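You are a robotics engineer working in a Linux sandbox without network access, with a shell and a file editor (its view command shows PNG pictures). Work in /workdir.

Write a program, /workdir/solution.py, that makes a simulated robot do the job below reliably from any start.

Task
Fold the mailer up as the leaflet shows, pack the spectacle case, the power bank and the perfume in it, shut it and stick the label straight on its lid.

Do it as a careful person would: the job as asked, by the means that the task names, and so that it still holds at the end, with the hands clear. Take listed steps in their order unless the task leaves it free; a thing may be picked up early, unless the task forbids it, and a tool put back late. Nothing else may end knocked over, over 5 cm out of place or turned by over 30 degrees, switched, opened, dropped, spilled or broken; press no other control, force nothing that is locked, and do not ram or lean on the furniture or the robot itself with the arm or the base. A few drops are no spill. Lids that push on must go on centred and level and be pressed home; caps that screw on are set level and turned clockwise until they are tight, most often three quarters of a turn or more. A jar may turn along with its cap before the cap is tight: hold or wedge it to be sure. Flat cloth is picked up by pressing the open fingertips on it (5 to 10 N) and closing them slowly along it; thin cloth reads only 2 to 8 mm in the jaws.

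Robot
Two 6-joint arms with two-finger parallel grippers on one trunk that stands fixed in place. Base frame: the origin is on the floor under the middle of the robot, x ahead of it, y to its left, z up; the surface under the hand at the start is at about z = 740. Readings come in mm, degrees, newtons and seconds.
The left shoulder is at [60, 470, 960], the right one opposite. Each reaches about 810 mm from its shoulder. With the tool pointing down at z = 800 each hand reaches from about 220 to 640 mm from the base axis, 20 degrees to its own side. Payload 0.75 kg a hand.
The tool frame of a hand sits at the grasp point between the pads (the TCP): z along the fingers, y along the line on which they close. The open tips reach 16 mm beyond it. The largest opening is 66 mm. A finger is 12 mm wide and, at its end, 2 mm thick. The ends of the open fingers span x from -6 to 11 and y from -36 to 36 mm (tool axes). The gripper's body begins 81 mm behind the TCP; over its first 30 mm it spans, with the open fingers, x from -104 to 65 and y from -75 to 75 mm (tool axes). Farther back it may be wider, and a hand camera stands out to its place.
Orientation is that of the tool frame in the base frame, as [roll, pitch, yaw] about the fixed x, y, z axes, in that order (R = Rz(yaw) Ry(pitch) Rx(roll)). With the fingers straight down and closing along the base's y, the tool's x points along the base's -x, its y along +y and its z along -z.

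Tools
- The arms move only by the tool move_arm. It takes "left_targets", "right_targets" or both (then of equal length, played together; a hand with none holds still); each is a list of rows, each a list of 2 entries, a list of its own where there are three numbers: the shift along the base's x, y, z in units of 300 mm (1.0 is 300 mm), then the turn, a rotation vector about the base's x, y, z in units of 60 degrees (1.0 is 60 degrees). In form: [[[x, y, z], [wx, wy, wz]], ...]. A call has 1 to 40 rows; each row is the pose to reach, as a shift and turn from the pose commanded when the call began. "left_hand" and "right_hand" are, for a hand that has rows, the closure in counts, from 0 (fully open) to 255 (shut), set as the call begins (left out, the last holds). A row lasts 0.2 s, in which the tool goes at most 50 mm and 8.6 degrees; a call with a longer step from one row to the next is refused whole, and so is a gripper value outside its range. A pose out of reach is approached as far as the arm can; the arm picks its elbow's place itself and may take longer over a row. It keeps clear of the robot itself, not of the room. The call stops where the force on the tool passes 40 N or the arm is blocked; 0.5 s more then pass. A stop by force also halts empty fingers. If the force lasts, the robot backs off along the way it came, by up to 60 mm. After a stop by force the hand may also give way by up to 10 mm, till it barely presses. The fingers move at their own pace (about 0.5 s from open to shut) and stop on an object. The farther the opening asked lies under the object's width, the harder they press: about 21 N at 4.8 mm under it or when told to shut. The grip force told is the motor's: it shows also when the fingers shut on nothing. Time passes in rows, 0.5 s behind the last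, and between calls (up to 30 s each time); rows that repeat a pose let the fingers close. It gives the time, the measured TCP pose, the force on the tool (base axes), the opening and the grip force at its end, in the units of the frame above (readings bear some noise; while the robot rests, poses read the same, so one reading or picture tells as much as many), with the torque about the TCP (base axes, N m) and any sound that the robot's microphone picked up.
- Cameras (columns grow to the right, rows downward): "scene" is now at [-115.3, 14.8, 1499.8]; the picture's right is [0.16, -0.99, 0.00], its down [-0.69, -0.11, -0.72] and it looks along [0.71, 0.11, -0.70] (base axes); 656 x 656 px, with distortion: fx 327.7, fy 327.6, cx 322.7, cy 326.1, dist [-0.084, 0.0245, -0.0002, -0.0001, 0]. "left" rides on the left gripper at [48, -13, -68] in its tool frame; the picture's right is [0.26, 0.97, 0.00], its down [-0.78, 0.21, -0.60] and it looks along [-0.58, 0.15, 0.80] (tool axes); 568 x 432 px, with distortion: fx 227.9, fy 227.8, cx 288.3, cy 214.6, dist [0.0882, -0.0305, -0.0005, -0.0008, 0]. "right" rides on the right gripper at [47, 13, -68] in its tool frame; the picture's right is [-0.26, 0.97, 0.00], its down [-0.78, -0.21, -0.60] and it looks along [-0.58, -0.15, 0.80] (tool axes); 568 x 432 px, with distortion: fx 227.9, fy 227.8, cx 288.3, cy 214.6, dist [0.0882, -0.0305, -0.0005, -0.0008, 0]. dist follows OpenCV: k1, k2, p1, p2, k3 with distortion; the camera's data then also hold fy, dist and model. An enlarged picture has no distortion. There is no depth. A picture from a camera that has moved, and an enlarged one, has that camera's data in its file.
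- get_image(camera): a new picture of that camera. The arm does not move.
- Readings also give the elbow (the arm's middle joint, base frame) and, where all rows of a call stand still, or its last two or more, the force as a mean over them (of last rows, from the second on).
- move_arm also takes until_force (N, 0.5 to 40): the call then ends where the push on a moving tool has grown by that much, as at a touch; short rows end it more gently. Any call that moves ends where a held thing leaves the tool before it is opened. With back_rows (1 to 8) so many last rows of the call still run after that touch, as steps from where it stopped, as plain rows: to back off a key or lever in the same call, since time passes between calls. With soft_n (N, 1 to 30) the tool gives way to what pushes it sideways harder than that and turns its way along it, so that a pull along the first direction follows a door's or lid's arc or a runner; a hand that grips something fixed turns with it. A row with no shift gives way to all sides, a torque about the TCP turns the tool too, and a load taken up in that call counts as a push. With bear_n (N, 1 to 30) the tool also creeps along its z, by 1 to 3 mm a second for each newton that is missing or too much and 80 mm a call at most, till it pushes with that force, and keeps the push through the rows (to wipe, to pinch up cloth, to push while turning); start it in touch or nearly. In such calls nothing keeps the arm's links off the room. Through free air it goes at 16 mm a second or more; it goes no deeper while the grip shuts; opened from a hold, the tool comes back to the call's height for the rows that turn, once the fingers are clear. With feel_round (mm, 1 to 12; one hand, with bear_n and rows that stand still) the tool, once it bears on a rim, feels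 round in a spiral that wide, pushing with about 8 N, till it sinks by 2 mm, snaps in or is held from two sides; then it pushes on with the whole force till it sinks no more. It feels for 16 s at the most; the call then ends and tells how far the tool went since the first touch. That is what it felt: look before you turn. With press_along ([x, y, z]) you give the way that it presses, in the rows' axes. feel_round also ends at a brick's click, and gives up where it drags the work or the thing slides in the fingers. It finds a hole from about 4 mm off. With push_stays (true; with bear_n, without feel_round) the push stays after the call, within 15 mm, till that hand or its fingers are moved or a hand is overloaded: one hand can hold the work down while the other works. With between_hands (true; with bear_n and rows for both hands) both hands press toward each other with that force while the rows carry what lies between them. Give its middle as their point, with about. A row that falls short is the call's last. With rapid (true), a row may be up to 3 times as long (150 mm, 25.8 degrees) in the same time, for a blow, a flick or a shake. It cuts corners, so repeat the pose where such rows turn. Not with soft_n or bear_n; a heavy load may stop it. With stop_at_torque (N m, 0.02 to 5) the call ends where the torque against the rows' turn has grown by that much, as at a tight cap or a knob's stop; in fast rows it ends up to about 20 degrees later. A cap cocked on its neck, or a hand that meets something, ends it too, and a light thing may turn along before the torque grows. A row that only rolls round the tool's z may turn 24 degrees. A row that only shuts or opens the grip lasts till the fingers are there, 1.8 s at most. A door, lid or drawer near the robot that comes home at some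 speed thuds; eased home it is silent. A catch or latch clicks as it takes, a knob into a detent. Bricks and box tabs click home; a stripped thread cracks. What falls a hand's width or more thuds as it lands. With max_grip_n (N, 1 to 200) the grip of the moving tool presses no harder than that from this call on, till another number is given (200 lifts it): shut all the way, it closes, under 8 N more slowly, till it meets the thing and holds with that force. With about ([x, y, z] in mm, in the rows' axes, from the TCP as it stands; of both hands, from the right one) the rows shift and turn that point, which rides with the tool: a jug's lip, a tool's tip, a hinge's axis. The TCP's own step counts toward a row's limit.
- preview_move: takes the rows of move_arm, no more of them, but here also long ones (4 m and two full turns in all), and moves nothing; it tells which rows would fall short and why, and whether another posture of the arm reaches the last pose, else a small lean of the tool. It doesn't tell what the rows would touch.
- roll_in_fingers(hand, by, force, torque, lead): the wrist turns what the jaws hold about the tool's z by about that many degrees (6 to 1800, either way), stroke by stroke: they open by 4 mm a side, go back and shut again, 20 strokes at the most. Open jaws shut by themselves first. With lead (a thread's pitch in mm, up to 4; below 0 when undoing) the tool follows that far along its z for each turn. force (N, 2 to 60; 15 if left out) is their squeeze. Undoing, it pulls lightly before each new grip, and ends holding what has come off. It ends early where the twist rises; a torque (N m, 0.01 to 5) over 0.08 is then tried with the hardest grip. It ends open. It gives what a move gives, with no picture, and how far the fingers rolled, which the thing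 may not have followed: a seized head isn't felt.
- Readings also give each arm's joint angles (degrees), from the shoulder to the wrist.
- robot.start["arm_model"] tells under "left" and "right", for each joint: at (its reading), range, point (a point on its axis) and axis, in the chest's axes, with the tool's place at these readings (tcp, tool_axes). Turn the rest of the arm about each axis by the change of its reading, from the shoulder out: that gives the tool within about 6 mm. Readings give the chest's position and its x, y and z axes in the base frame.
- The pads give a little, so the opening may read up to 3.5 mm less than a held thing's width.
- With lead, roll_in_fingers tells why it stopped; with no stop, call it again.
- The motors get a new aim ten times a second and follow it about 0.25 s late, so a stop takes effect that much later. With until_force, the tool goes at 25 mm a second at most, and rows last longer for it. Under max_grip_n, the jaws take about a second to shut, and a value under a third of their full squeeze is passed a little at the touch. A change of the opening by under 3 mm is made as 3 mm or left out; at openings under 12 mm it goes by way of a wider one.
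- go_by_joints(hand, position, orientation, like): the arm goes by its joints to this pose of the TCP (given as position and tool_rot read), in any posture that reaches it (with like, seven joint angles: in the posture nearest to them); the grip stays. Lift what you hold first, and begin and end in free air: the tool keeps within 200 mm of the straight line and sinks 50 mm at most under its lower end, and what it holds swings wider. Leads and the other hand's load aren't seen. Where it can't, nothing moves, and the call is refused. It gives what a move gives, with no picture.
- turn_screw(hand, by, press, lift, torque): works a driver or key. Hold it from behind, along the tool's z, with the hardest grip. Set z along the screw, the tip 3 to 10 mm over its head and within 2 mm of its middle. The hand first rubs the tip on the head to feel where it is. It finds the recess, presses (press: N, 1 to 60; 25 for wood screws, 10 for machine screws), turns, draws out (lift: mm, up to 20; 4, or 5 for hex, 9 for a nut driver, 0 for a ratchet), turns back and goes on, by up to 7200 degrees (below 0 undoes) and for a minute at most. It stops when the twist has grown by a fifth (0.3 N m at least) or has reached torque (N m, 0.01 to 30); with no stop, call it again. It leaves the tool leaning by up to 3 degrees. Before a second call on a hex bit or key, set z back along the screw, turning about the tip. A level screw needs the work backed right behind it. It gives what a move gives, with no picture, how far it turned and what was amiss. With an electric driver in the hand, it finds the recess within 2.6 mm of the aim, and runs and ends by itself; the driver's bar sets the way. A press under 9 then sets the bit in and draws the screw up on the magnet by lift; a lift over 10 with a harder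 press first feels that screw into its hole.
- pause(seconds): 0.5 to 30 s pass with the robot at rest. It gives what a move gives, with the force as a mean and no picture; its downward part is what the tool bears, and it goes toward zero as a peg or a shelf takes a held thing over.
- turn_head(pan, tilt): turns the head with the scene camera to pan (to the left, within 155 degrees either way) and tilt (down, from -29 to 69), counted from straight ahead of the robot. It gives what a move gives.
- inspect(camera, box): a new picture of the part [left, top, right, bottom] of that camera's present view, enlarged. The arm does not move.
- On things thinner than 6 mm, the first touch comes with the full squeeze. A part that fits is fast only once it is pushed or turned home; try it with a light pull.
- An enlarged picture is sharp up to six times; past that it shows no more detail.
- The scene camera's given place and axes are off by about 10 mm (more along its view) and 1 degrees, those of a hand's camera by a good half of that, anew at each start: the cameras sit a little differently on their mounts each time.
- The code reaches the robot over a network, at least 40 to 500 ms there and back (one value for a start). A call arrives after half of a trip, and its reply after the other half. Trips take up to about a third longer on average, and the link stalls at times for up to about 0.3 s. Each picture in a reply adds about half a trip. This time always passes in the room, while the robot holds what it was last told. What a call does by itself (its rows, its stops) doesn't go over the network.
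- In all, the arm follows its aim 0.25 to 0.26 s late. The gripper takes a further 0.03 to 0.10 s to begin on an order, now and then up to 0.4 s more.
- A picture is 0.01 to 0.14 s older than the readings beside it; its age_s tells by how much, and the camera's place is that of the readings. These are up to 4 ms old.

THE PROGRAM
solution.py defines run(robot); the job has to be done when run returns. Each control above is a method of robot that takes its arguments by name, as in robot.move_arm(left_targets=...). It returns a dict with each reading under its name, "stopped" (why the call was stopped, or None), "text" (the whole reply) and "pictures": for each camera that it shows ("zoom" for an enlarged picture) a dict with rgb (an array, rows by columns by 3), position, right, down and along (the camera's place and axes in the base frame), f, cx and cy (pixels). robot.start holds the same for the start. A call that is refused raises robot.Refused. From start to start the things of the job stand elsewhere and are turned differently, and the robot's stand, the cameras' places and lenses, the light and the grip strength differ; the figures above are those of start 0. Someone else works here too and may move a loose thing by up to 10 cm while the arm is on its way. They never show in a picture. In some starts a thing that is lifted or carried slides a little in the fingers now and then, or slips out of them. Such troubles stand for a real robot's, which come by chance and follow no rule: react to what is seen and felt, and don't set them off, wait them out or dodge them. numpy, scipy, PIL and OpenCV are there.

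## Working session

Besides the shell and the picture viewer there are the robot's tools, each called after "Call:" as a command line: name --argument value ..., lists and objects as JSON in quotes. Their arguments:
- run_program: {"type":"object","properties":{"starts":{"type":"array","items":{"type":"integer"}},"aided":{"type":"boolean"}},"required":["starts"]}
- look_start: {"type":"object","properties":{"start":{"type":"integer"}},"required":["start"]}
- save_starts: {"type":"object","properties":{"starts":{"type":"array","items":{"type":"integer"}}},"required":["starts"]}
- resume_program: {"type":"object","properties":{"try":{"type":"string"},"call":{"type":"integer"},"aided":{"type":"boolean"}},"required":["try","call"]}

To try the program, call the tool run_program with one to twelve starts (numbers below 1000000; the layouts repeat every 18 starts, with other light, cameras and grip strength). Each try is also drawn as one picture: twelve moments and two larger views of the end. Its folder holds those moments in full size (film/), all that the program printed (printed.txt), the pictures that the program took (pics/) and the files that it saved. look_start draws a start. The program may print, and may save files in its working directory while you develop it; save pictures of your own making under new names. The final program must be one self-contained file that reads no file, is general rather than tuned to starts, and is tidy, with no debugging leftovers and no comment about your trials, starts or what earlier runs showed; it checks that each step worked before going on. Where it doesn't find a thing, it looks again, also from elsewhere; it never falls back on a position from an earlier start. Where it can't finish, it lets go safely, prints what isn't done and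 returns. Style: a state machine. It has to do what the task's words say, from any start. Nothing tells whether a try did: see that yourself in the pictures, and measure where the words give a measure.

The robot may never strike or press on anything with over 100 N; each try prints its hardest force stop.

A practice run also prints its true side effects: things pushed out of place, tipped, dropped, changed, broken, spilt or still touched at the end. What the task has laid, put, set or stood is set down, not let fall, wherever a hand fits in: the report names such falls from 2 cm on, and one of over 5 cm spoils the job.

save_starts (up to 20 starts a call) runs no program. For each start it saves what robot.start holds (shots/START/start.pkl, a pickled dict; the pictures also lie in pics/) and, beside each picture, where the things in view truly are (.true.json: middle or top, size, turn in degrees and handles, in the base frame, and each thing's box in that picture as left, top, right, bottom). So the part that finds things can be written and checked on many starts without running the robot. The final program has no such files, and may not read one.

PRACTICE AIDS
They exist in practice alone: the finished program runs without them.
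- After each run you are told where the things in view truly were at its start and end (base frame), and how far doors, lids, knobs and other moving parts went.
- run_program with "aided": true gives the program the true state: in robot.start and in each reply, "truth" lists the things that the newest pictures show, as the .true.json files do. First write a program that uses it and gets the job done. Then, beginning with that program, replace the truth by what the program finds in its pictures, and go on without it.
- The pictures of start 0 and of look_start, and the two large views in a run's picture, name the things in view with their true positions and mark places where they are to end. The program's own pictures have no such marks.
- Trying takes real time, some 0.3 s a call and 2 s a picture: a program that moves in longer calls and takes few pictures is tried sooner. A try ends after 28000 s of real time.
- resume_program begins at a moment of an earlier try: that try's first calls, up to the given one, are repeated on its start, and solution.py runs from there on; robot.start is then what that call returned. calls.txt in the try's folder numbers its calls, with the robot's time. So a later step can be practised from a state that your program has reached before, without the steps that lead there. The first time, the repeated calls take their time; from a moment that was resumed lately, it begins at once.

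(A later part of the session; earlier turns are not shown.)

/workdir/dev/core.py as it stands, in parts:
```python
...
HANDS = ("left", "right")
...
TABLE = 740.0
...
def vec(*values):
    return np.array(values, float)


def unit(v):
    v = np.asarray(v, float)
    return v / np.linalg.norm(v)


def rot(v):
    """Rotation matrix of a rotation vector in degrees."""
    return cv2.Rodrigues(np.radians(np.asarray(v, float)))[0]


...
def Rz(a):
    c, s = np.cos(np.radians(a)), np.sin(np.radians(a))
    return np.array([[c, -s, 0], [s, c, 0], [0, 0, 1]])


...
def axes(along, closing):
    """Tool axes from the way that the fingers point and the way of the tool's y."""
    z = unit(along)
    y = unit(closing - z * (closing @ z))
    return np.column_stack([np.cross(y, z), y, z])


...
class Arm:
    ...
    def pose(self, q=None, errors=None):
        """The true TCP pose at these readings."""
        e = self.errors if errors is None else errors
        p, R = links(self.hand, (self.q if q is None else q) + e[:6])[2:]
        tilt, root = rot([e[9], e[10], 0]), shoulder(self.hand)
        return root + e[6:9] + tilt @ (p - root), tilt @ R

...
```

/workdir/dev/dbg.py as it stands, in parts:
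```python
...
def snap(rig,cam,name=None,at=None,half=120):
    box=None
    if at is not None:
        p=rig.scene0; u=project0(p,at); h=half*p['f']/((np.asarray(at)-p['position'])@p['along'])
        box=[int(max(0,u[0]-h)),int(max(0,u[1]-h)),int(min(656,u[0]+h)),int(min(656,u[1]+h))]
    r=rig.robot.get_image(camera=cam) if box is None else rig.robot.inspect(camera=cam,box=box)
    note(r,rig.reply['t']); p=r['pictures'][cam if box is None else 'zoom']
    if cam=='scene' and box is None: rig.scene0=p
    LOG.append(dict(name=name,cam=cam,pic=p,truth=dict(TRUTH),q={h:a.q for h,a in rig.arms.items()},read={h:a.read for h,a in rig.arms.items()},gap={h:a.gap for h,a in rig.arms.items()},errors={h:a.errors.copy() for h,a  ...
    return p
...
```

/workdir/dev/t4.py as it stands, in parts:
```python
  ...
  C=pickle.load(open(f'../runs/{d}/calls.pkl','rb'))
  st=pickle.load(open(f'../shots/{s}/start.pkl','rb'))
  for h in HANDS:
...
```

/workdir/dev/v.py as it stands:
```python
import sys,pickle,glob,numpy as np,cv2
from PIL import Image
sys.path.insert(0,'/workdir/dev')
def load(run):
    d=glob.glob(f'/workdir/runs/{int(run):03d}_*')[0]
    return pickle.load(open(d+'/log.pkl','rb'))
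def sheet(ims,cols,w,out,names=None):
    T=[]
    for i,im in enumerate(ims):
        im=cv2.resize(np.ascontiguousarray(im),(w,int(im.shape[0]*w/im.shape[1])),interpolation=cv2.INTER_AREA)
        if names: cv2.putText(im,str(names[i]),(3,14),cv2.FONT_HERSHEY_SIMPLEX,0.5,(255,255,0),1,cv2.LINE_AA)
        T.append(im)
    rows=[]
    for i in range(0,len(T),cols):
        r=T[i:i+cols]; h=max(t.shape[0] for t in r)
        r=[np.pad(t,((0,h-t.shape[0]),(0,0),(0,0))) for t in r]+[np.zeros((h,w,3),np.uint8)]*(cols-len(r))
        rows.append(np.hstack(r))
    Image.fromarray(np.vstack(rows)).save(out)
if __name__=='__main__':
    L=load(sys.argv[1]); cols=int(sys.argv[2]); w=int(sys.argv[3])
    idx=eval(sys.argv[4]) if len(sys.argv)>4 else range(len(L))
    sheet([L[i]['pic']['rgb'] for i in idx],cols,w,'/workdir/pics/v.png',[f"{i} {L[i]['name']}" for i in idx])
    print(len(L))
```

View /workdir/pics/all1.png

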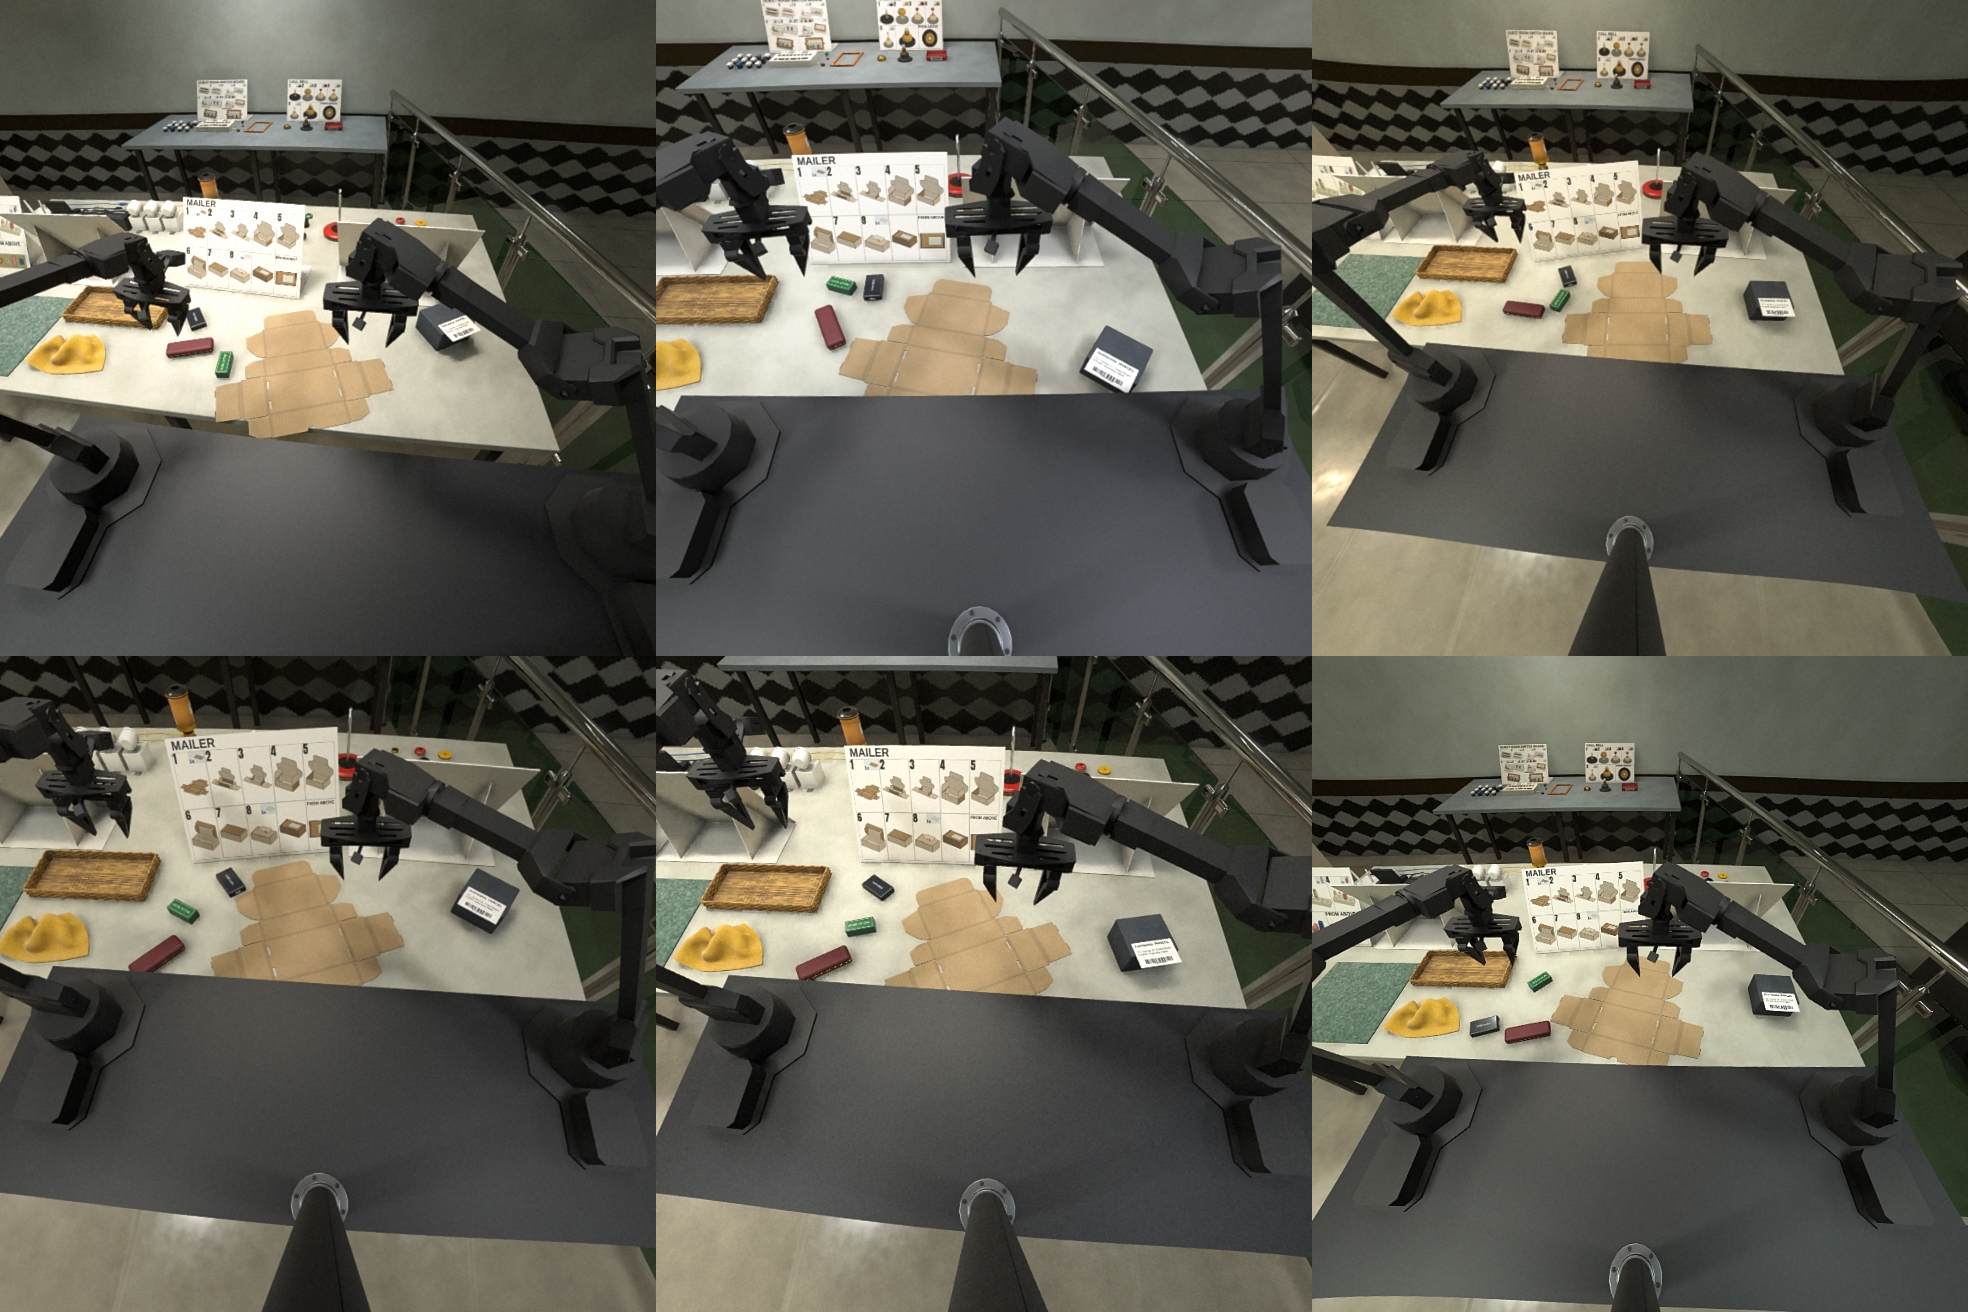

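```bash
cd /workdir && cat dev/t8.py dev/t9.py dev/e4.py; sed -n 60,120p dev/lib0.py
```

```text
src=open('t7.py').read(); exec(src[:src.index('for d,recs')])
names={'off':(0,6,3),'mt':(6,9,6),'mr':(9,12,.6),'comp':(12,18,2),'gs':(18,24,.5),'dir':(24,30,.5),'base':(30,33,3),'btilt':(33,35,1),'len':(35,38,3),'err':(38,44,1),'sin':(44,50,2),'cos':(50,56,2),'bend':(56,60,1)}
def fk2(h,q,x):
    s=SG[h]; sh=np.array([60,-470*s,960.])+x[30:33]
    R1=rv([x[33],x[34],0])@Rz(s*q[0])@rv([x[56],0,0])@Ry(q[1]); el=sh+R1@[59.55,0,300+x[35]]; R2=R1@rv([x[57],0,x[58]])@Ry(q[2]); wr=el+R2@[0,x[37],300+x[36]]
    R=R2@Rz(s*q[3])@Ry(q[4])@rv([x[59],0,0])@Rz(s*q[5]); return wr+R@[0,0,199.75],R
DD={}
for d,recs in out.items():
  for h in HANDS:
    D=[]
    for r in [r for r in recs if r['cam']==h]:
        l=r['last']; p=np.array(l[h+'_position']); Rt=rpy(l[h+'_tool_rot']); q=ik(h,p,Rt,joints(l,h))
        c=cam_moved(r['p'],r['x']); Rc=np.c_[c['right'],c['down'],c['along']]; Rn=np.c_[r['p']['right'],r['p']['down'],r['p']['along']]
        D.append(dict(q=q,pc=c['position'],Rc=Rc,mp=Rt.T@(r['p']['position']-p),mR=Rt.T@Rn,sd=r['sd'],g=grav(h,q),e=ik(h,*r['cmd'][h],q)-q,age=r['p']['age_s']))
    for i,a in enumerate(D): a['dq']=np.sign(a['q']-D[i-1]['q']) if i else np.zeros(6)
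    DD[d,h]=D
for use in (['base','btilt'],['len'],['bend'],['err'],['dir'],['sin','cos'],['comp'],['gs'],['base','btilt','len','bend','comp']):
  tot=[]; xs=[]
  for (d,h),D in DD.items():
    idx=np.concatenate([np.arange(*names[n][:2]) for n in ['off','mt','mr']+use]); pr=np.concatenate([[names[n][2]]*(names[n][1]-names[n][0]) for n in ['off','mt','mr']+use])
    mp=np.mean([a['mp'] for a in D],0); mR=D[0]['mR']
    def res(y,w=True):
        x=np.zeros(60); x[idx]=y; o=[]
        for a in D:
            q=a['q']+x[:6]+x[12:18]*a['g']+x[18:24]*np.tanh(a['g']/0.05)+x[24:30]*a['dq']+x[38:44]*a['e']+x[44:50]*np.sin(np.radians(a['q']))+x[50:56]*np.cos(np.radians(a['q']))
            p,Rt=fk2(h,q,x); pc,Rc=p+Rt@(mp+x[6:9]),Rt@rv(x[9:12])@mR; e=np.r_[a['pc']-pc,logR(a['Rc']@Rc.T)]
            o.append(e/np.hypot(a['sd'],[.5,.5,.5,.12,.12,.12]) if w else e)
        return np.r_[np.ravel(o),y/pr] if w else np.array(o)
    y=least_squares(res,np.zeros(len(idx)),loss='soft_l1',max_nfev=15).x
    tot.append(res(y,False)); xs.append(y[12:])
  print(use,np.median(np.abs(np.vstack(tot)),0)*1.48)
  if len(use)<=2:
    for y in xs: print('      ',y)
import pickle,glob,sys
exec(open('core.py').read())
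np.set_printoptions(precision=2,suppress=True,linewidth=200)
def jacobian(h,q):
    el,wr,p,R=links(h,q); s=-SIDE[h]; R1=Rz(s*q[0])
    ax=np.array([s*UP,R1[:,1],R1[:,1],s*unit(wr-el),(R1@Ry(q[1]+q[2])@Rz(s*q[3]))[:,1],s*R[:,2]])
    org=np.array([shoulder(h),shoulder(h),el,wr,wr,wr])
    ms=[(0.8,org[0]+(el-org[0])*0.7,1),(0.75,el+(wr-el)*0.55,2),(0.75,wr+R@[-8,0,95],5)]
    g=np.array([sum(m*9.81*np.cross((c-org[i])/1000,[0,0,-1])@ax[i] for m,c,k in ms if k>=i) for i in range(6)])
    return np.cross(ax,(p-org)/1000),ax,g
for d in sorted(glob.glob(f'../runs/{sys.argv[1]}_*')):
  REC=pickle.load(open(d+'/rec.pkl','rb'))
  for h in HANDS:
    R=[r for r in REC if r['h']==h]
    for r in R:
        r['e']=solve_joints(h,*r['cmd'],like=r['q'])-r['q']; J,ax,r['g']=jacobian(h,r['q']); r['tau']=J@r['F']+ax@r['M']
    F=[r for r in R if r['kind']=='free']
    def fit(x):
        E=np.array([solve_joints(h,r['cmd'][0]+x[:3],r['cmd'][1]@rot(x[3:]),like=r['q'])-r['q'] for r in F]); out=[];co=[]
        for i in range(6):
            A=np.array([[r['way'][i],r['g'][i]] for r in F]); c=np.linalg.lstsq(A,E[:,i],rcond=None)[0]; co.append(c); out.append(A@c-E[:,i])
        return np.array(out),np.array(co)
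    print(d,h,'jump miss',R[0]['cmd'][0]-R[0]['read'][0],R[0]['e'],R[0]['g'])
    for x in (np.zeros(6),least_squares(lambda x:fit(x)[0].ravel(),np.zeros(6)).x):
        o,co=fit(x); print('  off',x,'lag',co[:,0],'sag',co[:,1],'res',o.std(1))
    # contact: differences within each sequence
    E=[];T=[]
    for k in range(4):
        C=[r for r in R if r['kind']==f'c{k}']; e=np.array([r['e'] for r in C]); t=np.array([r['tau'] for r in C]); E.append(e-e.mean(0)); T.append(t-t.mean(0))
    E=np.vstack(E);T=np.vstack(T); c=-(E*T).sum(0)/(T*T).sum(0)
    print('  deg/Nm',c,'res',(E+c*T).std(0),'tau sd',T.std(0))
def run(robot):
    b=Bot(robot); A=np.array
    c,a=b.mailer()
    M=lambda X,Y,Z: c+Rz(a)@A([X,Y,Z],float)
    rng=np.random.default_rng(1)
    park={'left':(A([300,430,1050.]),DOWN),'right':(A([300,-430,1050.]),DOWN)}
    b.move(left=[park['left']],right=[park['right']])
    b.note(robot.turn_head(pan=5,tilt=56))
    sc=b.pic('scene',name='scene')
    b.pic('scene',boxaround(sc,M(90,0,0),290),name='blank')
    for h in HANDS:
        s=-SG[h]; n=0; q=joints(b.last,h)
        while n<22:
            az=-s*90+rng.uniform(-50,70)*s; tl=rng.uniform(0,48); roll=-s*rng.uniform(20,160) if n>3 else -s*(90+(-s*az-90)*-1)
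            R=tilted(az,tl,roll); P=M(rng.uniform(-70,170),s*rng.uniform(20,200),rng.uniform(45,150))
            p,_=at(P,R); q=ik(h,p,R)
            if q is None or (q<LIM[:,0]+15).any() or (q>LIM[:,1]-15).any() or q[4]<20 or abs(q[3])>110 or abs(q[5])>150: continue
            b.move(**{h:[(p,R)]}); n+=1
            b.pic(h,name='cal')
            if n%2==0: b.pic('scene',boxaround(sc,P,75),name='tip'+h)
        b.move(**{h:[shift(b,h,[0,0,60]),park[h]]})
    for h in HANDS:
        s=-SG[h]; R=tilted(-s*90,35,-s*90)
        b.move(**{h:[at(M(0,s*40,90),R),at(M(0,s*40,25),R)]},grip={h:255})
        b.move(**{h:[at(M(0,s*40,-25),R)]},step=3,until_force=4)
        p0=b.cmd[h][0]
        for d in ([0,0,-5],[0,0,-10],[6,0,-10],[-6,0,-10],[0,6,-10],[0,-6,-10],[0,0,-10],[0,0,-5],[0,0,0]):
            b.move(**{h:[(p0+d,R)]},hold=2); b.show(h,d)
        b.move(**{h:[at(M(0,s*40,120),R),park[h]]},grip={h:0})
        c,a=b.mailer()
    b.save()
    def save(s): pickle.dump(s.log,open('log.pkl','wb')); pickle.dump(s.calls,open('calls.pkl','wb'))
    def show(s,h,tag=''):
        p,R=s.pose(h); print(f"{tag} t={s.last['t']} {h[0]} p",p,'e',p-s.cmd[h][0],'er',logR(R@s.cmd[h][1].T),'F',s.force(h),'gap',s.last[h+'_finger_gap'])
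    def mailer(s):
        m=s.truth['mailer']; return np.array([m['centre'][0],m['centre'][1],740.]),m['yaw']+90
    def angles(s):
        ab=lambda n:''.join(w[0] for w in n.split()[1:])+('' if n!='mailer lid' else 'id')
        return ' '.join(f"{ab(n)}={t['now']:.0f}{'' if t['t']==s.last['t'] else '?'}" for n,t in sorted(s.truth.items()) if 'now' in t)
def project(p,X):
    X=np.asarray(X,float)-p['position']; z=X@p['along']; x=X@p['right']/z; y=X@p['down']/z
    d=p.get('dist')
    if d is not None:
        r2=x*x+y*y; k=1+d[0]*r2+d[1]*r2*r2+d[4]*r2**3
        x,y=x*k+2*d[2]*x*y+d[3]*(r2+2*x*x),y*k+d[2]*(r2+2*y*y)+2*d[3]*x*y
    return np.stack([p['cx']+p['f']*x,p['cy']+p.get('fy',p['f'])*y],-1)
def boxaround(p,X,half):
    u=project(p,X); h=half*p['f']/((np.asarray(X)-p['position'])@p['along'])
    H,W=p['rgb'].shape[:2]
    return [max(0,u[0]-h),max(0,u[1]-h),min(W,u[0]+h),min(H,u[1]+h)]
SG={'left':-1,'right':1}
LIM=np.array([[-175,175],[-104,70],[2,178],[-175,175],[-105,126],[-175,175]],float)
def Ry(a): return rv([0,a,0])
def fk(h,q,full=False):
    s=SG[h]; sh=np.array([60,-470*s,960.])
    R1=Rz(s*q[0])@Ry(q[1]); el=sh+R1@[59.55,0,300]; R2=R1@Ry(q[2]); wr=el+R2@[0,0,300]
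    R=R2@Rz(s*q[3])@Ry(q[4])@Rz(s*q[5]); p=wr+R@[0,0,199.75]
    return (p,R,sh,el,wr) if full else (p,R)
def ik(h,p,R,like=None):
    s=SG[h]; w=p-R[:,2]*199.75-np.array([60,-470*s,960.])
    q0=np.degrees(np.arctan2(w[1],w[0]))*s; r=np.hypot(w[0],w[1]); d=np.hypot(r,w[2]); L=np.hypot(59.55,300)
    if d>L+300: return None
    a=np.degrees(np.arctan2(r,w[2])-np.arccos((L*L+d*d-300**2)/(2*L*d)))
    q1=a-np.degrees(np.arctan2(59.55,300)); e=np.array([r,w[2]])-L*np.array([np.sin(np.radians(a)),np.cos(np.radians(a))])
    q2=np.degrees(np.arctan2(e[0],e[1]))-q1; q2=(q2+180)%360-180
    M=(Rz(s*q0)@Ry(q1+q2)).T@R; e=Rot.from_matrix(M).as_euler('ZYZ',degrees=True)
    out=[]
    for f in (0,1):
        q=np.array([q0,q1,q2,s*(e[0]+180*f),e[1]*(1-2*f),s*(e[2]+180*f)]); q[3:]=(q[3:]+180)%360-180; out.append(q)
    return out[0] if like is None else min(out,key=lambda q:np.abs(q-like).sum())
def joints(r,h): return np.delete(np.array(r[h+'_joint angles'],float),2)
def tilted(az,tilt,roll=0):
    """fingers lean by tilt from straight down, pointing toward azimuth az; roll 0: tool y level, tool -x toward az"""
    return Rz(az)@Ry(-tilt)@DOWN@Rz(roll)
def at(tip,R,off=(0,0,16)): return (np.asarray(tip,float)-R@np.asarray(off,float),R)
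def tip(b,h,off=(0,0,16)):
    p,R=b.pose(h); return p+R@np.asarray(off,float)
def shift(b,h,d,R=None):
    p,R0=b.cmd[h]; return (p+np.asarray(d,float),R0 if R is None else R)
def jac(h,q):
    p,R=fk(h,q); J=np.zeros((6,6))
    for i in range(6):
        d=np.zeros(6); d[i]=1e-3; p2,R2=fk(h,q+d)
        J[:3,i]=(p2-p)/np.radians(1e-3)/1000; J[3:,i]=logR(R2@R.T)/1e-3
    return J
```

```bash
cd /workdir && head -20 runs/012_start8/calls.txt | cut -c1-200; ls runs/012_start8 runs/012_start8/pics | head -40; python3 - <<'E'
import pickle
L=pickle.load(open('runs/009_start8/log.pkl','rb'))
for i in (0,1,2):
    print({k:(v if k!='rgb' else v.shape) for k,v in L[i]['pic'].items()})
C=pickle.load(open('runs/009_start8/calls.pkl','rb'))
print(C[3]['r'].keys())
E
cat dev/t6.py
```

```text
1 1.2 s turn_head
2 1.6 s get_image
3 2.9 s go_by_joints
4 3.9 s go_by_joints
5 6.2 s move_arm
6 7.3 s move_arm
7 8.4 s move_arm
8 9.7 s move_arm
9 10.8 s move_arm
10 12.1 s move_arm
11 13.4 s move_arm
12 14.6 s move_arm
13 17.1 s move_arm
14 18.8 s move_arm
15 22.1 s move_arm
16 22.5 s inspect
17 24.0 s move_arm
18 24.4 s inspect
19 26.0 s move_arm
20 26.4 s inspect
runs/012_start8:
calls.txt
film
film.png
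log.pkl
out.txt
pics
printed.txt
solution.py

runs/012_start8/pics:
000_left.json
000_left.png
000_right.json
000_right.png
000_scene.json
000_scene.png
002_scene.json
002_scene.png
019_zoom.json
019_zoom.png
022_zoom.json
022_zoom.png
024_zoom.json
024_zoom.png
026_zoom.json
026_zoom.png
029_zoom.json
029_zoom.png
031_zoom.json
031_zoom.png
033_zoom.json
033_zoom.png
036_zoom.json
036_zoom.png
038_zoom.json
038_zoom.png
041_zoom.json
041_zoom.png
043_zoom.json
{'position': array([-127.8,    7.1, 1481.8]), 'right': array([ 0.0888, -0.9961,  0.    ]), 'down': array([-0.8256, -0.0736, -0.5594]), 'along': array([ 0.5572,  0.0497, -0.8289]), 'f': 276.6, 'cx': 322.7, 'cy': 326.1, 'fy': 276.5, 'dist': array([-0.084 ,  0.0245, -0.0002, -0.0001,  0.    ]), 'model': 'radial', 'age_s': 0.031, 'rgb': (656, 656, 3)}
{'position': array([-127.8,    7.1, 1481.8]), 'right': array([ 0.0888, -0.9961,  0.    ]), 'down': array([-0.8256, -0.0736, -0.5594]), 'along': array([ 0.5572,  0.0497, -0.8289]), 'f': 1023.6, 'cx': 307.6, 'cy': 374.0, 'age_s': 0.04, 'rgb': (656, 656, 3)}
{'position': array([227.1, 252. , 896. ]), 'right': array([-0.5578,  0.5223, -0.645 ]), 'down': array([0.5548, 0.8127, 0.1783]), 'along': array([ 0.6173, -0.2584, -0.7431]), 'f': 227.9, 'cx': 288.3, 'cy': 214.6, 'fy': 227.8, 'dist': array([ 0.0882, -0.0305, -0.0005, -0.0008,  0.    ]), 'model': 'radial', 'age_s': 0.021, 'rgb': (432, 568, 3)}
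dict_keys(['stopped', 't', 'left_position', 'left_tool_rot', 'left_force', 'left_moment', 'left_finger_gap', 'left_grip_force', 'left_joint angles', 'left_elbow', 'right_position', 'right_tool_rot', 'right_force', 'right_moment', 'right_finger_gap', 'right_grip_force', 'right_joint angles', 'right_elbow', "left joints allow a turn about the tool's z of", 'chest position', 'chest axes', 'head pan, tilt'])
from v import *
exec(open('lib0.py').read()); exec(open('vis0.py').read())
P0,N0=outline()
out={}
for d in ('009_start8','009_start14'):
    L=pickle.load(open(f'../runs/{d}/log.pkl','rb'))
    T=L[1]['truth']; 
    ctr=np.array(T['mailer']['centre']); v=np.array(T['mailer left inner wall']['centre'])-T['mailer right inner wall']['centre']; a=np.degrees(np.arctan2(v[1],v[0]))-90
    c=np.r_[ctr[:2],740]; P=P0@Rz(a).T+c; N=N0@Rz(a).T
    ims=[]; recs=[]; last={}
    for l in L:
        if l['name'] not in('cal','blank'): continue
        p=l['pic']; x,ok,e,m,sd=fit_cam(p,P,N,reaches=(45,30,20,12,6,3,2) )
        im=p['rgb'].copy()
        for u in project(p,P): 
            if np.abs(u).max()<1000: cv2.circle(im,tuple(int(t) for t in u),1,(0,0,255),-1)
        for u,o in zip(project(cam_moved(p,x),P),ok):
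            if np.abs(u).max()<1000: cv2.circle(im,tuple(int(t) for t in u),2,(0,255,0) if o else (255,0,0),-1)
        ims.append(im); recs.append(dict(cam=l['cam'],x=x,n=ok.sum(),m=m,sd=sd,last=l['last'],cmd=l['cmd'],p={k:v for k,v in p.items() if k!='rgb'},P=P[ok],e=e[ok]))
    out[d]=recs
    print(d,[(r['cam'][0],int(r['n']),round(float(r['m']),2)) for r in recs])
    if d[-1]=='8': sheet(ims[1:13],4,450,'../pics/v.png')
pickle.dump(out,open('cal.pkl','wb'))
```

```bash
cd /workdir/dev && cat > see.py <<'E'


# ---------------------------------------------------------------- pictures

class View:
    """A picture with the place of its camera as told and as believed."""

    def __init__(self, picture):
        self.rgb = picture["rgb"]
        self.focal = vec(picture["f"], picture.get("fy", picture["f"]))
        self.centre = vec(picture["cx"], picture["cy"])
        self.dist = np.array(picture.get("dist", np.zeros(5)), float)
        self.told = np.array(picture["position"], float), np.column_stack([picture[k] for k in ("right", "down", "along")])
        self.pose = self.told
        smooth = cv2.GaussianBlur(self.rgb.astype(np.float32), (0, 0), 0.8)
        self.light = smooth.mean(-1)
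        self.brown = (smooth[..., 0] - smooth[..., 2]) / (smooth[..., 0] + smooth[..., 2] + 40)

    def project(self, points, pose=None):
        """The pixels of points; those far off the camera's axis come out far off the picture."""
        p, R = pose or self.pose
        local = (np.asarray(points, float) - p) @ R
        depth = np.maximum(local[..., 2], 0.05 * np.linalg.norm(local, axis=-1))
        x, y = local[..., 0] / depth, local[..., 1] / depth
        r2, d = np.minimum(x * x + y * y, 3.2), self.dist
        k = 1 + d[0] * r2 + d[1] * r2 * r2
        bent = np.stack([x * k + 2 * d[2] * x * y + d[3] * (r2 + 2 * x * x),
                         y * k + d[2] * (r2 + 2 * y * y) + 2 * d[3] * x * y], -1)
        return self.centre + self.focal * bent

    def on_level(self, pixels, z):
        """Where the rays of pixels meet a height."""
        K = np.array([[self.focal[0], 0, self.centre[0]], [0, self.focal[1], self.centre[1]], [0, 0, 1]])
        flat = cv2.undistortPoints(np.asarray(pixels, float).reshape(-1, 1, 2), K, self.dist)[:, 0]
        rays = np.column_stack([flat, np.ones(len(flat))]) @ self.pose[1].T
        return self.pose[0] + rays * ((z - self.pose[0][2]) / rays[:, 2:])

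    def sample(self, image, points):
        """The values of an image at the pixels of points, NaN outside it."""
        u = self.project(points)
        if image.ndim == 3:
            return np.stack([read(image[..., k], u) for k in range(3)], -1)
        return read(image, u)


def read(image, pixels):
    return map_coordinates(image, [pixels[..., 1], pixels[..., 0]], output=np.float32, order=1, cval=np.nan)


def moved(pose, by):
    """A pose shifted and turned along the base's axes."""
    return pose[0] + by[:3], rot(by[3:]) @ pose[1]


def level_grid(low, high, z, step):
    """Points on a level: rows go along x, columns along y."""
    x, y = np.meshgrid(np.arange(low[0], high[0], step), np.arange(low[1], high[1], step), indexing="ij")
    return np.stack([x, y, np.full(x.shape, float(z))], -1)


def edge_frames(view, points, along, outward, pose=None):
    """The pixels of points on edges, and the way across each edge in the picture."""
    u = view.project(points, pose)
    t = view.project(points + 0.5 * along, pose) - u
    n = np.column_stack([-t[:, 1], t[:, 0]]) / (np.linalg.norm(t, axis=1, keepdims=True) + 1e-9)
    return u, n * np.sign(((view.project(points + 0.5 * outward, pose) - u) * n).sum(1, keepdims=True) + 1e-12)


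def card_edges(view, u, n, reach):
    """Seeks, across each edge, the step from brown card to a pale ground. Gives the pixels and which were found."""
    steps = np.arange(-reach - 6, reach + 6.01, 0.5)
    line = u[:, None] + n[:, None] * steps[None, :, None]
    brown, light = read(view.brown, line), read(view.light, line)
    drop = np.nan_to_num(np.where((light[:, 24:] > 55) & (light[:, :-24] > 45), brown[:, 10:-14] - brown[:, 14:-10], 0))
    steps, rows = steps[12:-12], np.arange(len(u))
    k = np.argmax(drop * (1 - 0.3 * np.abs(steps) / reach), 1)
    before, best, after = (drop[rows, np.clip(k + i, 0, len(steps) - 1)] for i in (-1, 0, 1))
    fine = steps[k] + 0.25 * np.clip((before - after) / (before + after - 2 * best - 1e-9), -1, 1)
    return u + n * fine[:, None], best > 0.035


def fit_outline(view, edges, camera_for, spread, reaches):
    """Finds the values at which edges lie on card edges in a picture; camera_for turns values into a camera pose.

    Gives the values, the root of their information matrix and the number of edge points that agree."""
    points = edges[0]
    values = np.zeros(len(spread))
    for reach in reaches:
        u, n = edge_frames(view, *edges, camera_for(values))
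        found, ok = card_edges(view, u, n, reach)

        def misses(v):
            return np.r_[((view.project(points[ok], camera_for(v)) - found[ok]) * n[ok]).sum(1), 0.5 * v / spread]

        fit = least_squares(misses, values, loss="soft_l1" if reach > 10 else "cauchy", f_scale=max(0.5, reach / 6),
                            max_nfev=12)
        values = fit.x
    information = fit.jac.T @ fit.jac / 0.25
    return values, information, int((np.abs(fit.fun[:-len(spread)]) < 0.8).sum())


# ---------------------------------------------------------------- the flat blank

CARD = 2.8
BLANK = [[(-121.5, 12), (-121.5, 94), (-119.6, 96), (-118, 124), (-104, 148), (-66.5, 148), (-62.3, 144)],
         [(-60.3, 150), (-60.3, 160)], [(-56, 162), (-53, 226), (-44, 226)], [(-18, 226), (18, 226)],
         [(44, 226), (53, 226), (56, 162)], [(62.3, 144), (66.5, 148), (104, 148), (118, 124), (119.6, 98)],
         [(128, 99), (130.5, 104), (137, 112.7), (147, 122.4), (161, 132), (174.5, 140), (211.5, 140), (231, 87.5)],
         [(240, 82), (274, 82), (281, 80.5), (288, 76), (293, 69), (295, 61), (295, 0)]]
SLOTS = [line for x in (-43.5, 18.5) for line in ([(x, 88.3), (x + 25, 88.3)], [(x + 25, 93), (x, 93)])]


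def edges_of(lines, z, step=6.0):
    """Points along lines and their mirror images, with the way along and the way out (to the left of a line)."""
    points, along, outward = [], [], []
    for line in lines:
        for a, b in zip(np.array(line, float), np.array(line[1:], float)):
            count, d = max(1, int(np.linalg.norm(b - a) / step)), unit(b - a)
            for t in (np.arange(count) + 0.5) / count:
                for s in (1, -1):
                    points.append([*((a + t * (b - a)) * [1, s]), z])
                    along.append([d[0], s * d[1], 0])
                    outward.append([-d[1], s * d[0], 0])
    return np.array(points), np.array(along), np.array(outward)


class Place:
    """Where a thing stands on the table: its origin and its turn."""

    def __init__(self, x, y, angle, z=TABLE):
        self.origin, self.angle, self.R = vec(x, y, z), angle, Rz(angle)

    def at(self, *local):
        return self.origin + np.asarray(local if len(local) == 3 else local[0], float) @ self.R.T

    def way(self, *local):
        return np.asarray(local if len(local) == 3 else local[0], float) @ self.R.T

    def local(self, points):
        return (points - self.origin) @ self.R

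    def edges(self, edges):
        return self.at(edges[0]), self.way(edges[1]), self.way(edges[2])

    def changed(self, by):
        return Place(self.origin[0] + by[0], self.origin[1] + by[1], self.angle + by[2], self.origin[2])

    def camera_seeing(self, other, pose):
        """The camera pose from which this place looks as the other does from the given pose."""
        return self.at(other.local(pose[0])), self.R @ other.R.T @ pose[1]


def find_blank(view):
    """The rough place of the flat blank in a wide picture and how well its shape agrees (up to 1)."""
    step, half = 6.0, 52
    grid = level_grid((-150, -700), (1050, 800), TABLE, step)
    brown, light = view.sample(view.brown, grid), view.sample(view.light, grid)
    seen = np.nan_to_num(light) > 80
    pale = np.percentile(brown[seen], 25)
    card = np.where(seen, np.where((brown > pale + 0.09) & (brown < pale + 0.3), 1, -1), 0).astype(np.float32)
    side = np.array([point for line in BLANK for point in line])
    shape = np.vstack([side, side[::-1] * [1, -1]])
    best = 0.0, None
    for angle in range(-180, 180, 3):
        mask = np.zeros((2 * half + 1,) * 2, np.uint8)
        cv2.fillPoly(mask, [np.round((shape @ Rz(angle)[:2, :2].T)[:, ::-1] / step + half).astype(np.int32)], 1)
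        pattern = 2.0 * mask - cv2.dilate(mask, np.ones((9, 9), np.uint8))
        score = cv2.matchTemplate(card, pattern.astype(np.float32), cv2.TM_CCORR) / np.abs(pattern).sum()
        row, column = np.unravel_index(np.argmax(score), score.shape)
        if score[row, column] > best[0]:
            best = score[row, column], Place(*grid[row + half, column + half, :2], angle)
    return best[1], best[0]


# ---------------------------------------------------------------- calibration

FLAT_EDGES = edges_of(BLANK + SLOTS, CARD)
ARM_SPREAD = vec(3, 3, 3, 3, 3, 3, 6, 6, 6, 0.6, 0.6, 6, 6, 6, 0.6, 0.6, 0.6)
POSE_SPREAD = vec(15, 15, 15, 4, 4, 4)
POSE_FLOOR = vec(0.6, 0.6, 0.6, 0.15, 0.15, 0.15)


def hand_camera(arm, q, mount, errors=None):
    """The true pose of a hand's camera, from the joint readings and its told place on the tool."""
    e = arm.errors if errors is None else errors
    p, R = arm.pose(q, e)
    return p + R @ (mount[0] + e[11:14]), R @ rot(e[14:17]) @ mount[1]


class Sighting:
    """The pose of a hand's camera as measured against the flat blank."""

    def __init__(self, view, blank, reaches):
        by, information, self.count = fit_outline(view, blank.edges(FLAT_EDGES), lambda v: moved(view.pose, v),
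                                                  POSE_SPREAD, reaches)
        self.view, self.blank, self.pose = view, blank, moved(view.pose, by)
        self.weights = np.linalg.cholesky(np.linalg.inv(np.linalg.inv(information) + np.diag(POSE_FLOOR ** 2))).T

    def miss(self, arm, errors, blank):
        p, R = self.blank.camera_seeing(blank, hand_camera(arm, self.view.q, self.view.mount, errors))
        return self.weights @ np.r_[p - self.pose[0], np.degrees(cv2.Rodrigues(R @ self.pose[1].T)[0][:, 0])]


def adjust_arms(arms, sightings, blank, rough):
    """Sets the arms' errors so that all sightings agree. Gives the blank's place and each sighting's miss."""
    def parts(v):
        return {"left": v[:17], "right": v[17:34]}, rough.changed(v[34:])

    def misses(v):
        errors, place = parts(v)
        return np.concatenate([s.miss(arms[s.view.hand], errors[s.view.hand], place) for s in sightings]
                              + [v / np.r_[ARM_SPREAD, ARM_SPREAD, 15, 15, 2]])

    start = np.r_[arms["left"].errors, arms["right"].errors, (blank.origin - rough.origin)[:2], blank.angle - rough.angle]
    fit = least_squares(misses, start, loss="soft_l1", f_scale=2.0, max_nfev=10)
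    errors, place = parts(fit.x)
    for hand in HANDS:
        arms[hand].errors = errors[hand]
    return place, np.sqrt((fit.fun[:-37].reshape(-1, 6) ** 2).mean(1))
E
cat > t11.py <<'E'
import pickle,json,glob,time
exec(open('core.py').read()); exec(open('see.py').read())
np.set_printoptions(precision=1,suppress=True,linewidth=200)
for s in range(18):
    st=pickle.load(open(f'../shots/{s}/start.pkl','rb')); v=View(st['pictures']['scene'])
    T=json.load(open(glob.glob(f'../shots/{s}/pics/*scene.true.json')[0])); T=T if isinstance(T,list) else T['things']
    m=[t for t in T if t['name']=='mailer'][0]
    t=time.time(); b,sc=find_blank(v); t=time.time()-t
    x,I,n=fit_outline(v,b.edges(FLAT_EDGES),lambda y:b.camera_seeing(b.changed(y),v.pose),vec(20,20,5),(8,4,2))
    b2=b.changed(x)
    print(s,round(sc,2),round(t,1),b.origin-m['centre'],b.angle-m['yaw']-90,n,b2.origin-m['centre'],round(b2.angle-m['yaw']-90,1))
E
python3 t11.py
```

```text
0 0.81 0.1 [-2.  8. -1.] -2.0 141 [-0.9  2.1 -1. ] -0.6
1 0.72 0.1 [44. 23. -1.] -1.0 69 [34.4 15.3 -1. ] 1.1
2 0.85 0.1 [ 4. -4. -1.] -1.0 178 [ 0.2 -4.2 -1. ] -0.3
3 0.76 0.1 [-15.   3.  -1.] 0.0 95 [-15.    1.4  -1. ] 0.3
4 0.77 0.1 [17. 12. -1.] 0.0 185 [11.6 10.8 -1. ] 1.1
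5 0.78 0.1 [44.  3. -1.] 2.0 73 [33.7  3.7 -1. ] 1.0
6 0.88 0.1 [ -3. -10.  -1.] -1.0 213 [-1.9 -8.3 -1. ] -0.0
7 0.68 0.1 [-23.   3.  -1.] 0.0 130 [-26.1   0.9  -1. ] -0.6
8 0.87 0.1 [ 5. 15. -1.] -2.0 197 [ 1.7 12.9 -1. ] -0.3
9 0.79 0.1 [24.  3. -1.] 0.0 80 [21.8  4.2 -1. ] 0.1
10 0.75 0.1 [15. -7. -1.] 0.0 125 [11.3 -8.9 -1. ] 0.5
11 0.87 0.1 [ 5. -6. -1.] -1.0 219 [ 4.1 -6.  -1. ] -0.9
12 0.64 0.1 [48.  1. -1.] 0.0 61 [40.6 -2.3 -1. ] 0.1
13 0.88 0.1 [10.  0. -1.] 0.0 212 [ 9.  -1.1 -1. ] 0.3
14 0.81 0.1 [ 16. -12.  -1.] 3.0 190 [ 12.1 -12.4  -1. ] 1.8
15 0.86 0.1 [25.  5. -1.] 0.0 175 [19.1  6.7 -1. ] 0.1
16 0.86 0.1 [-7. -5. -1.] 0.0 162 [-10.3  -5.8  -1. ] 1.2
17 0.72 0.1 [ 0. -3. -1.] 0.0 122 [-3.  -2.4 -1. ] -0.6
```

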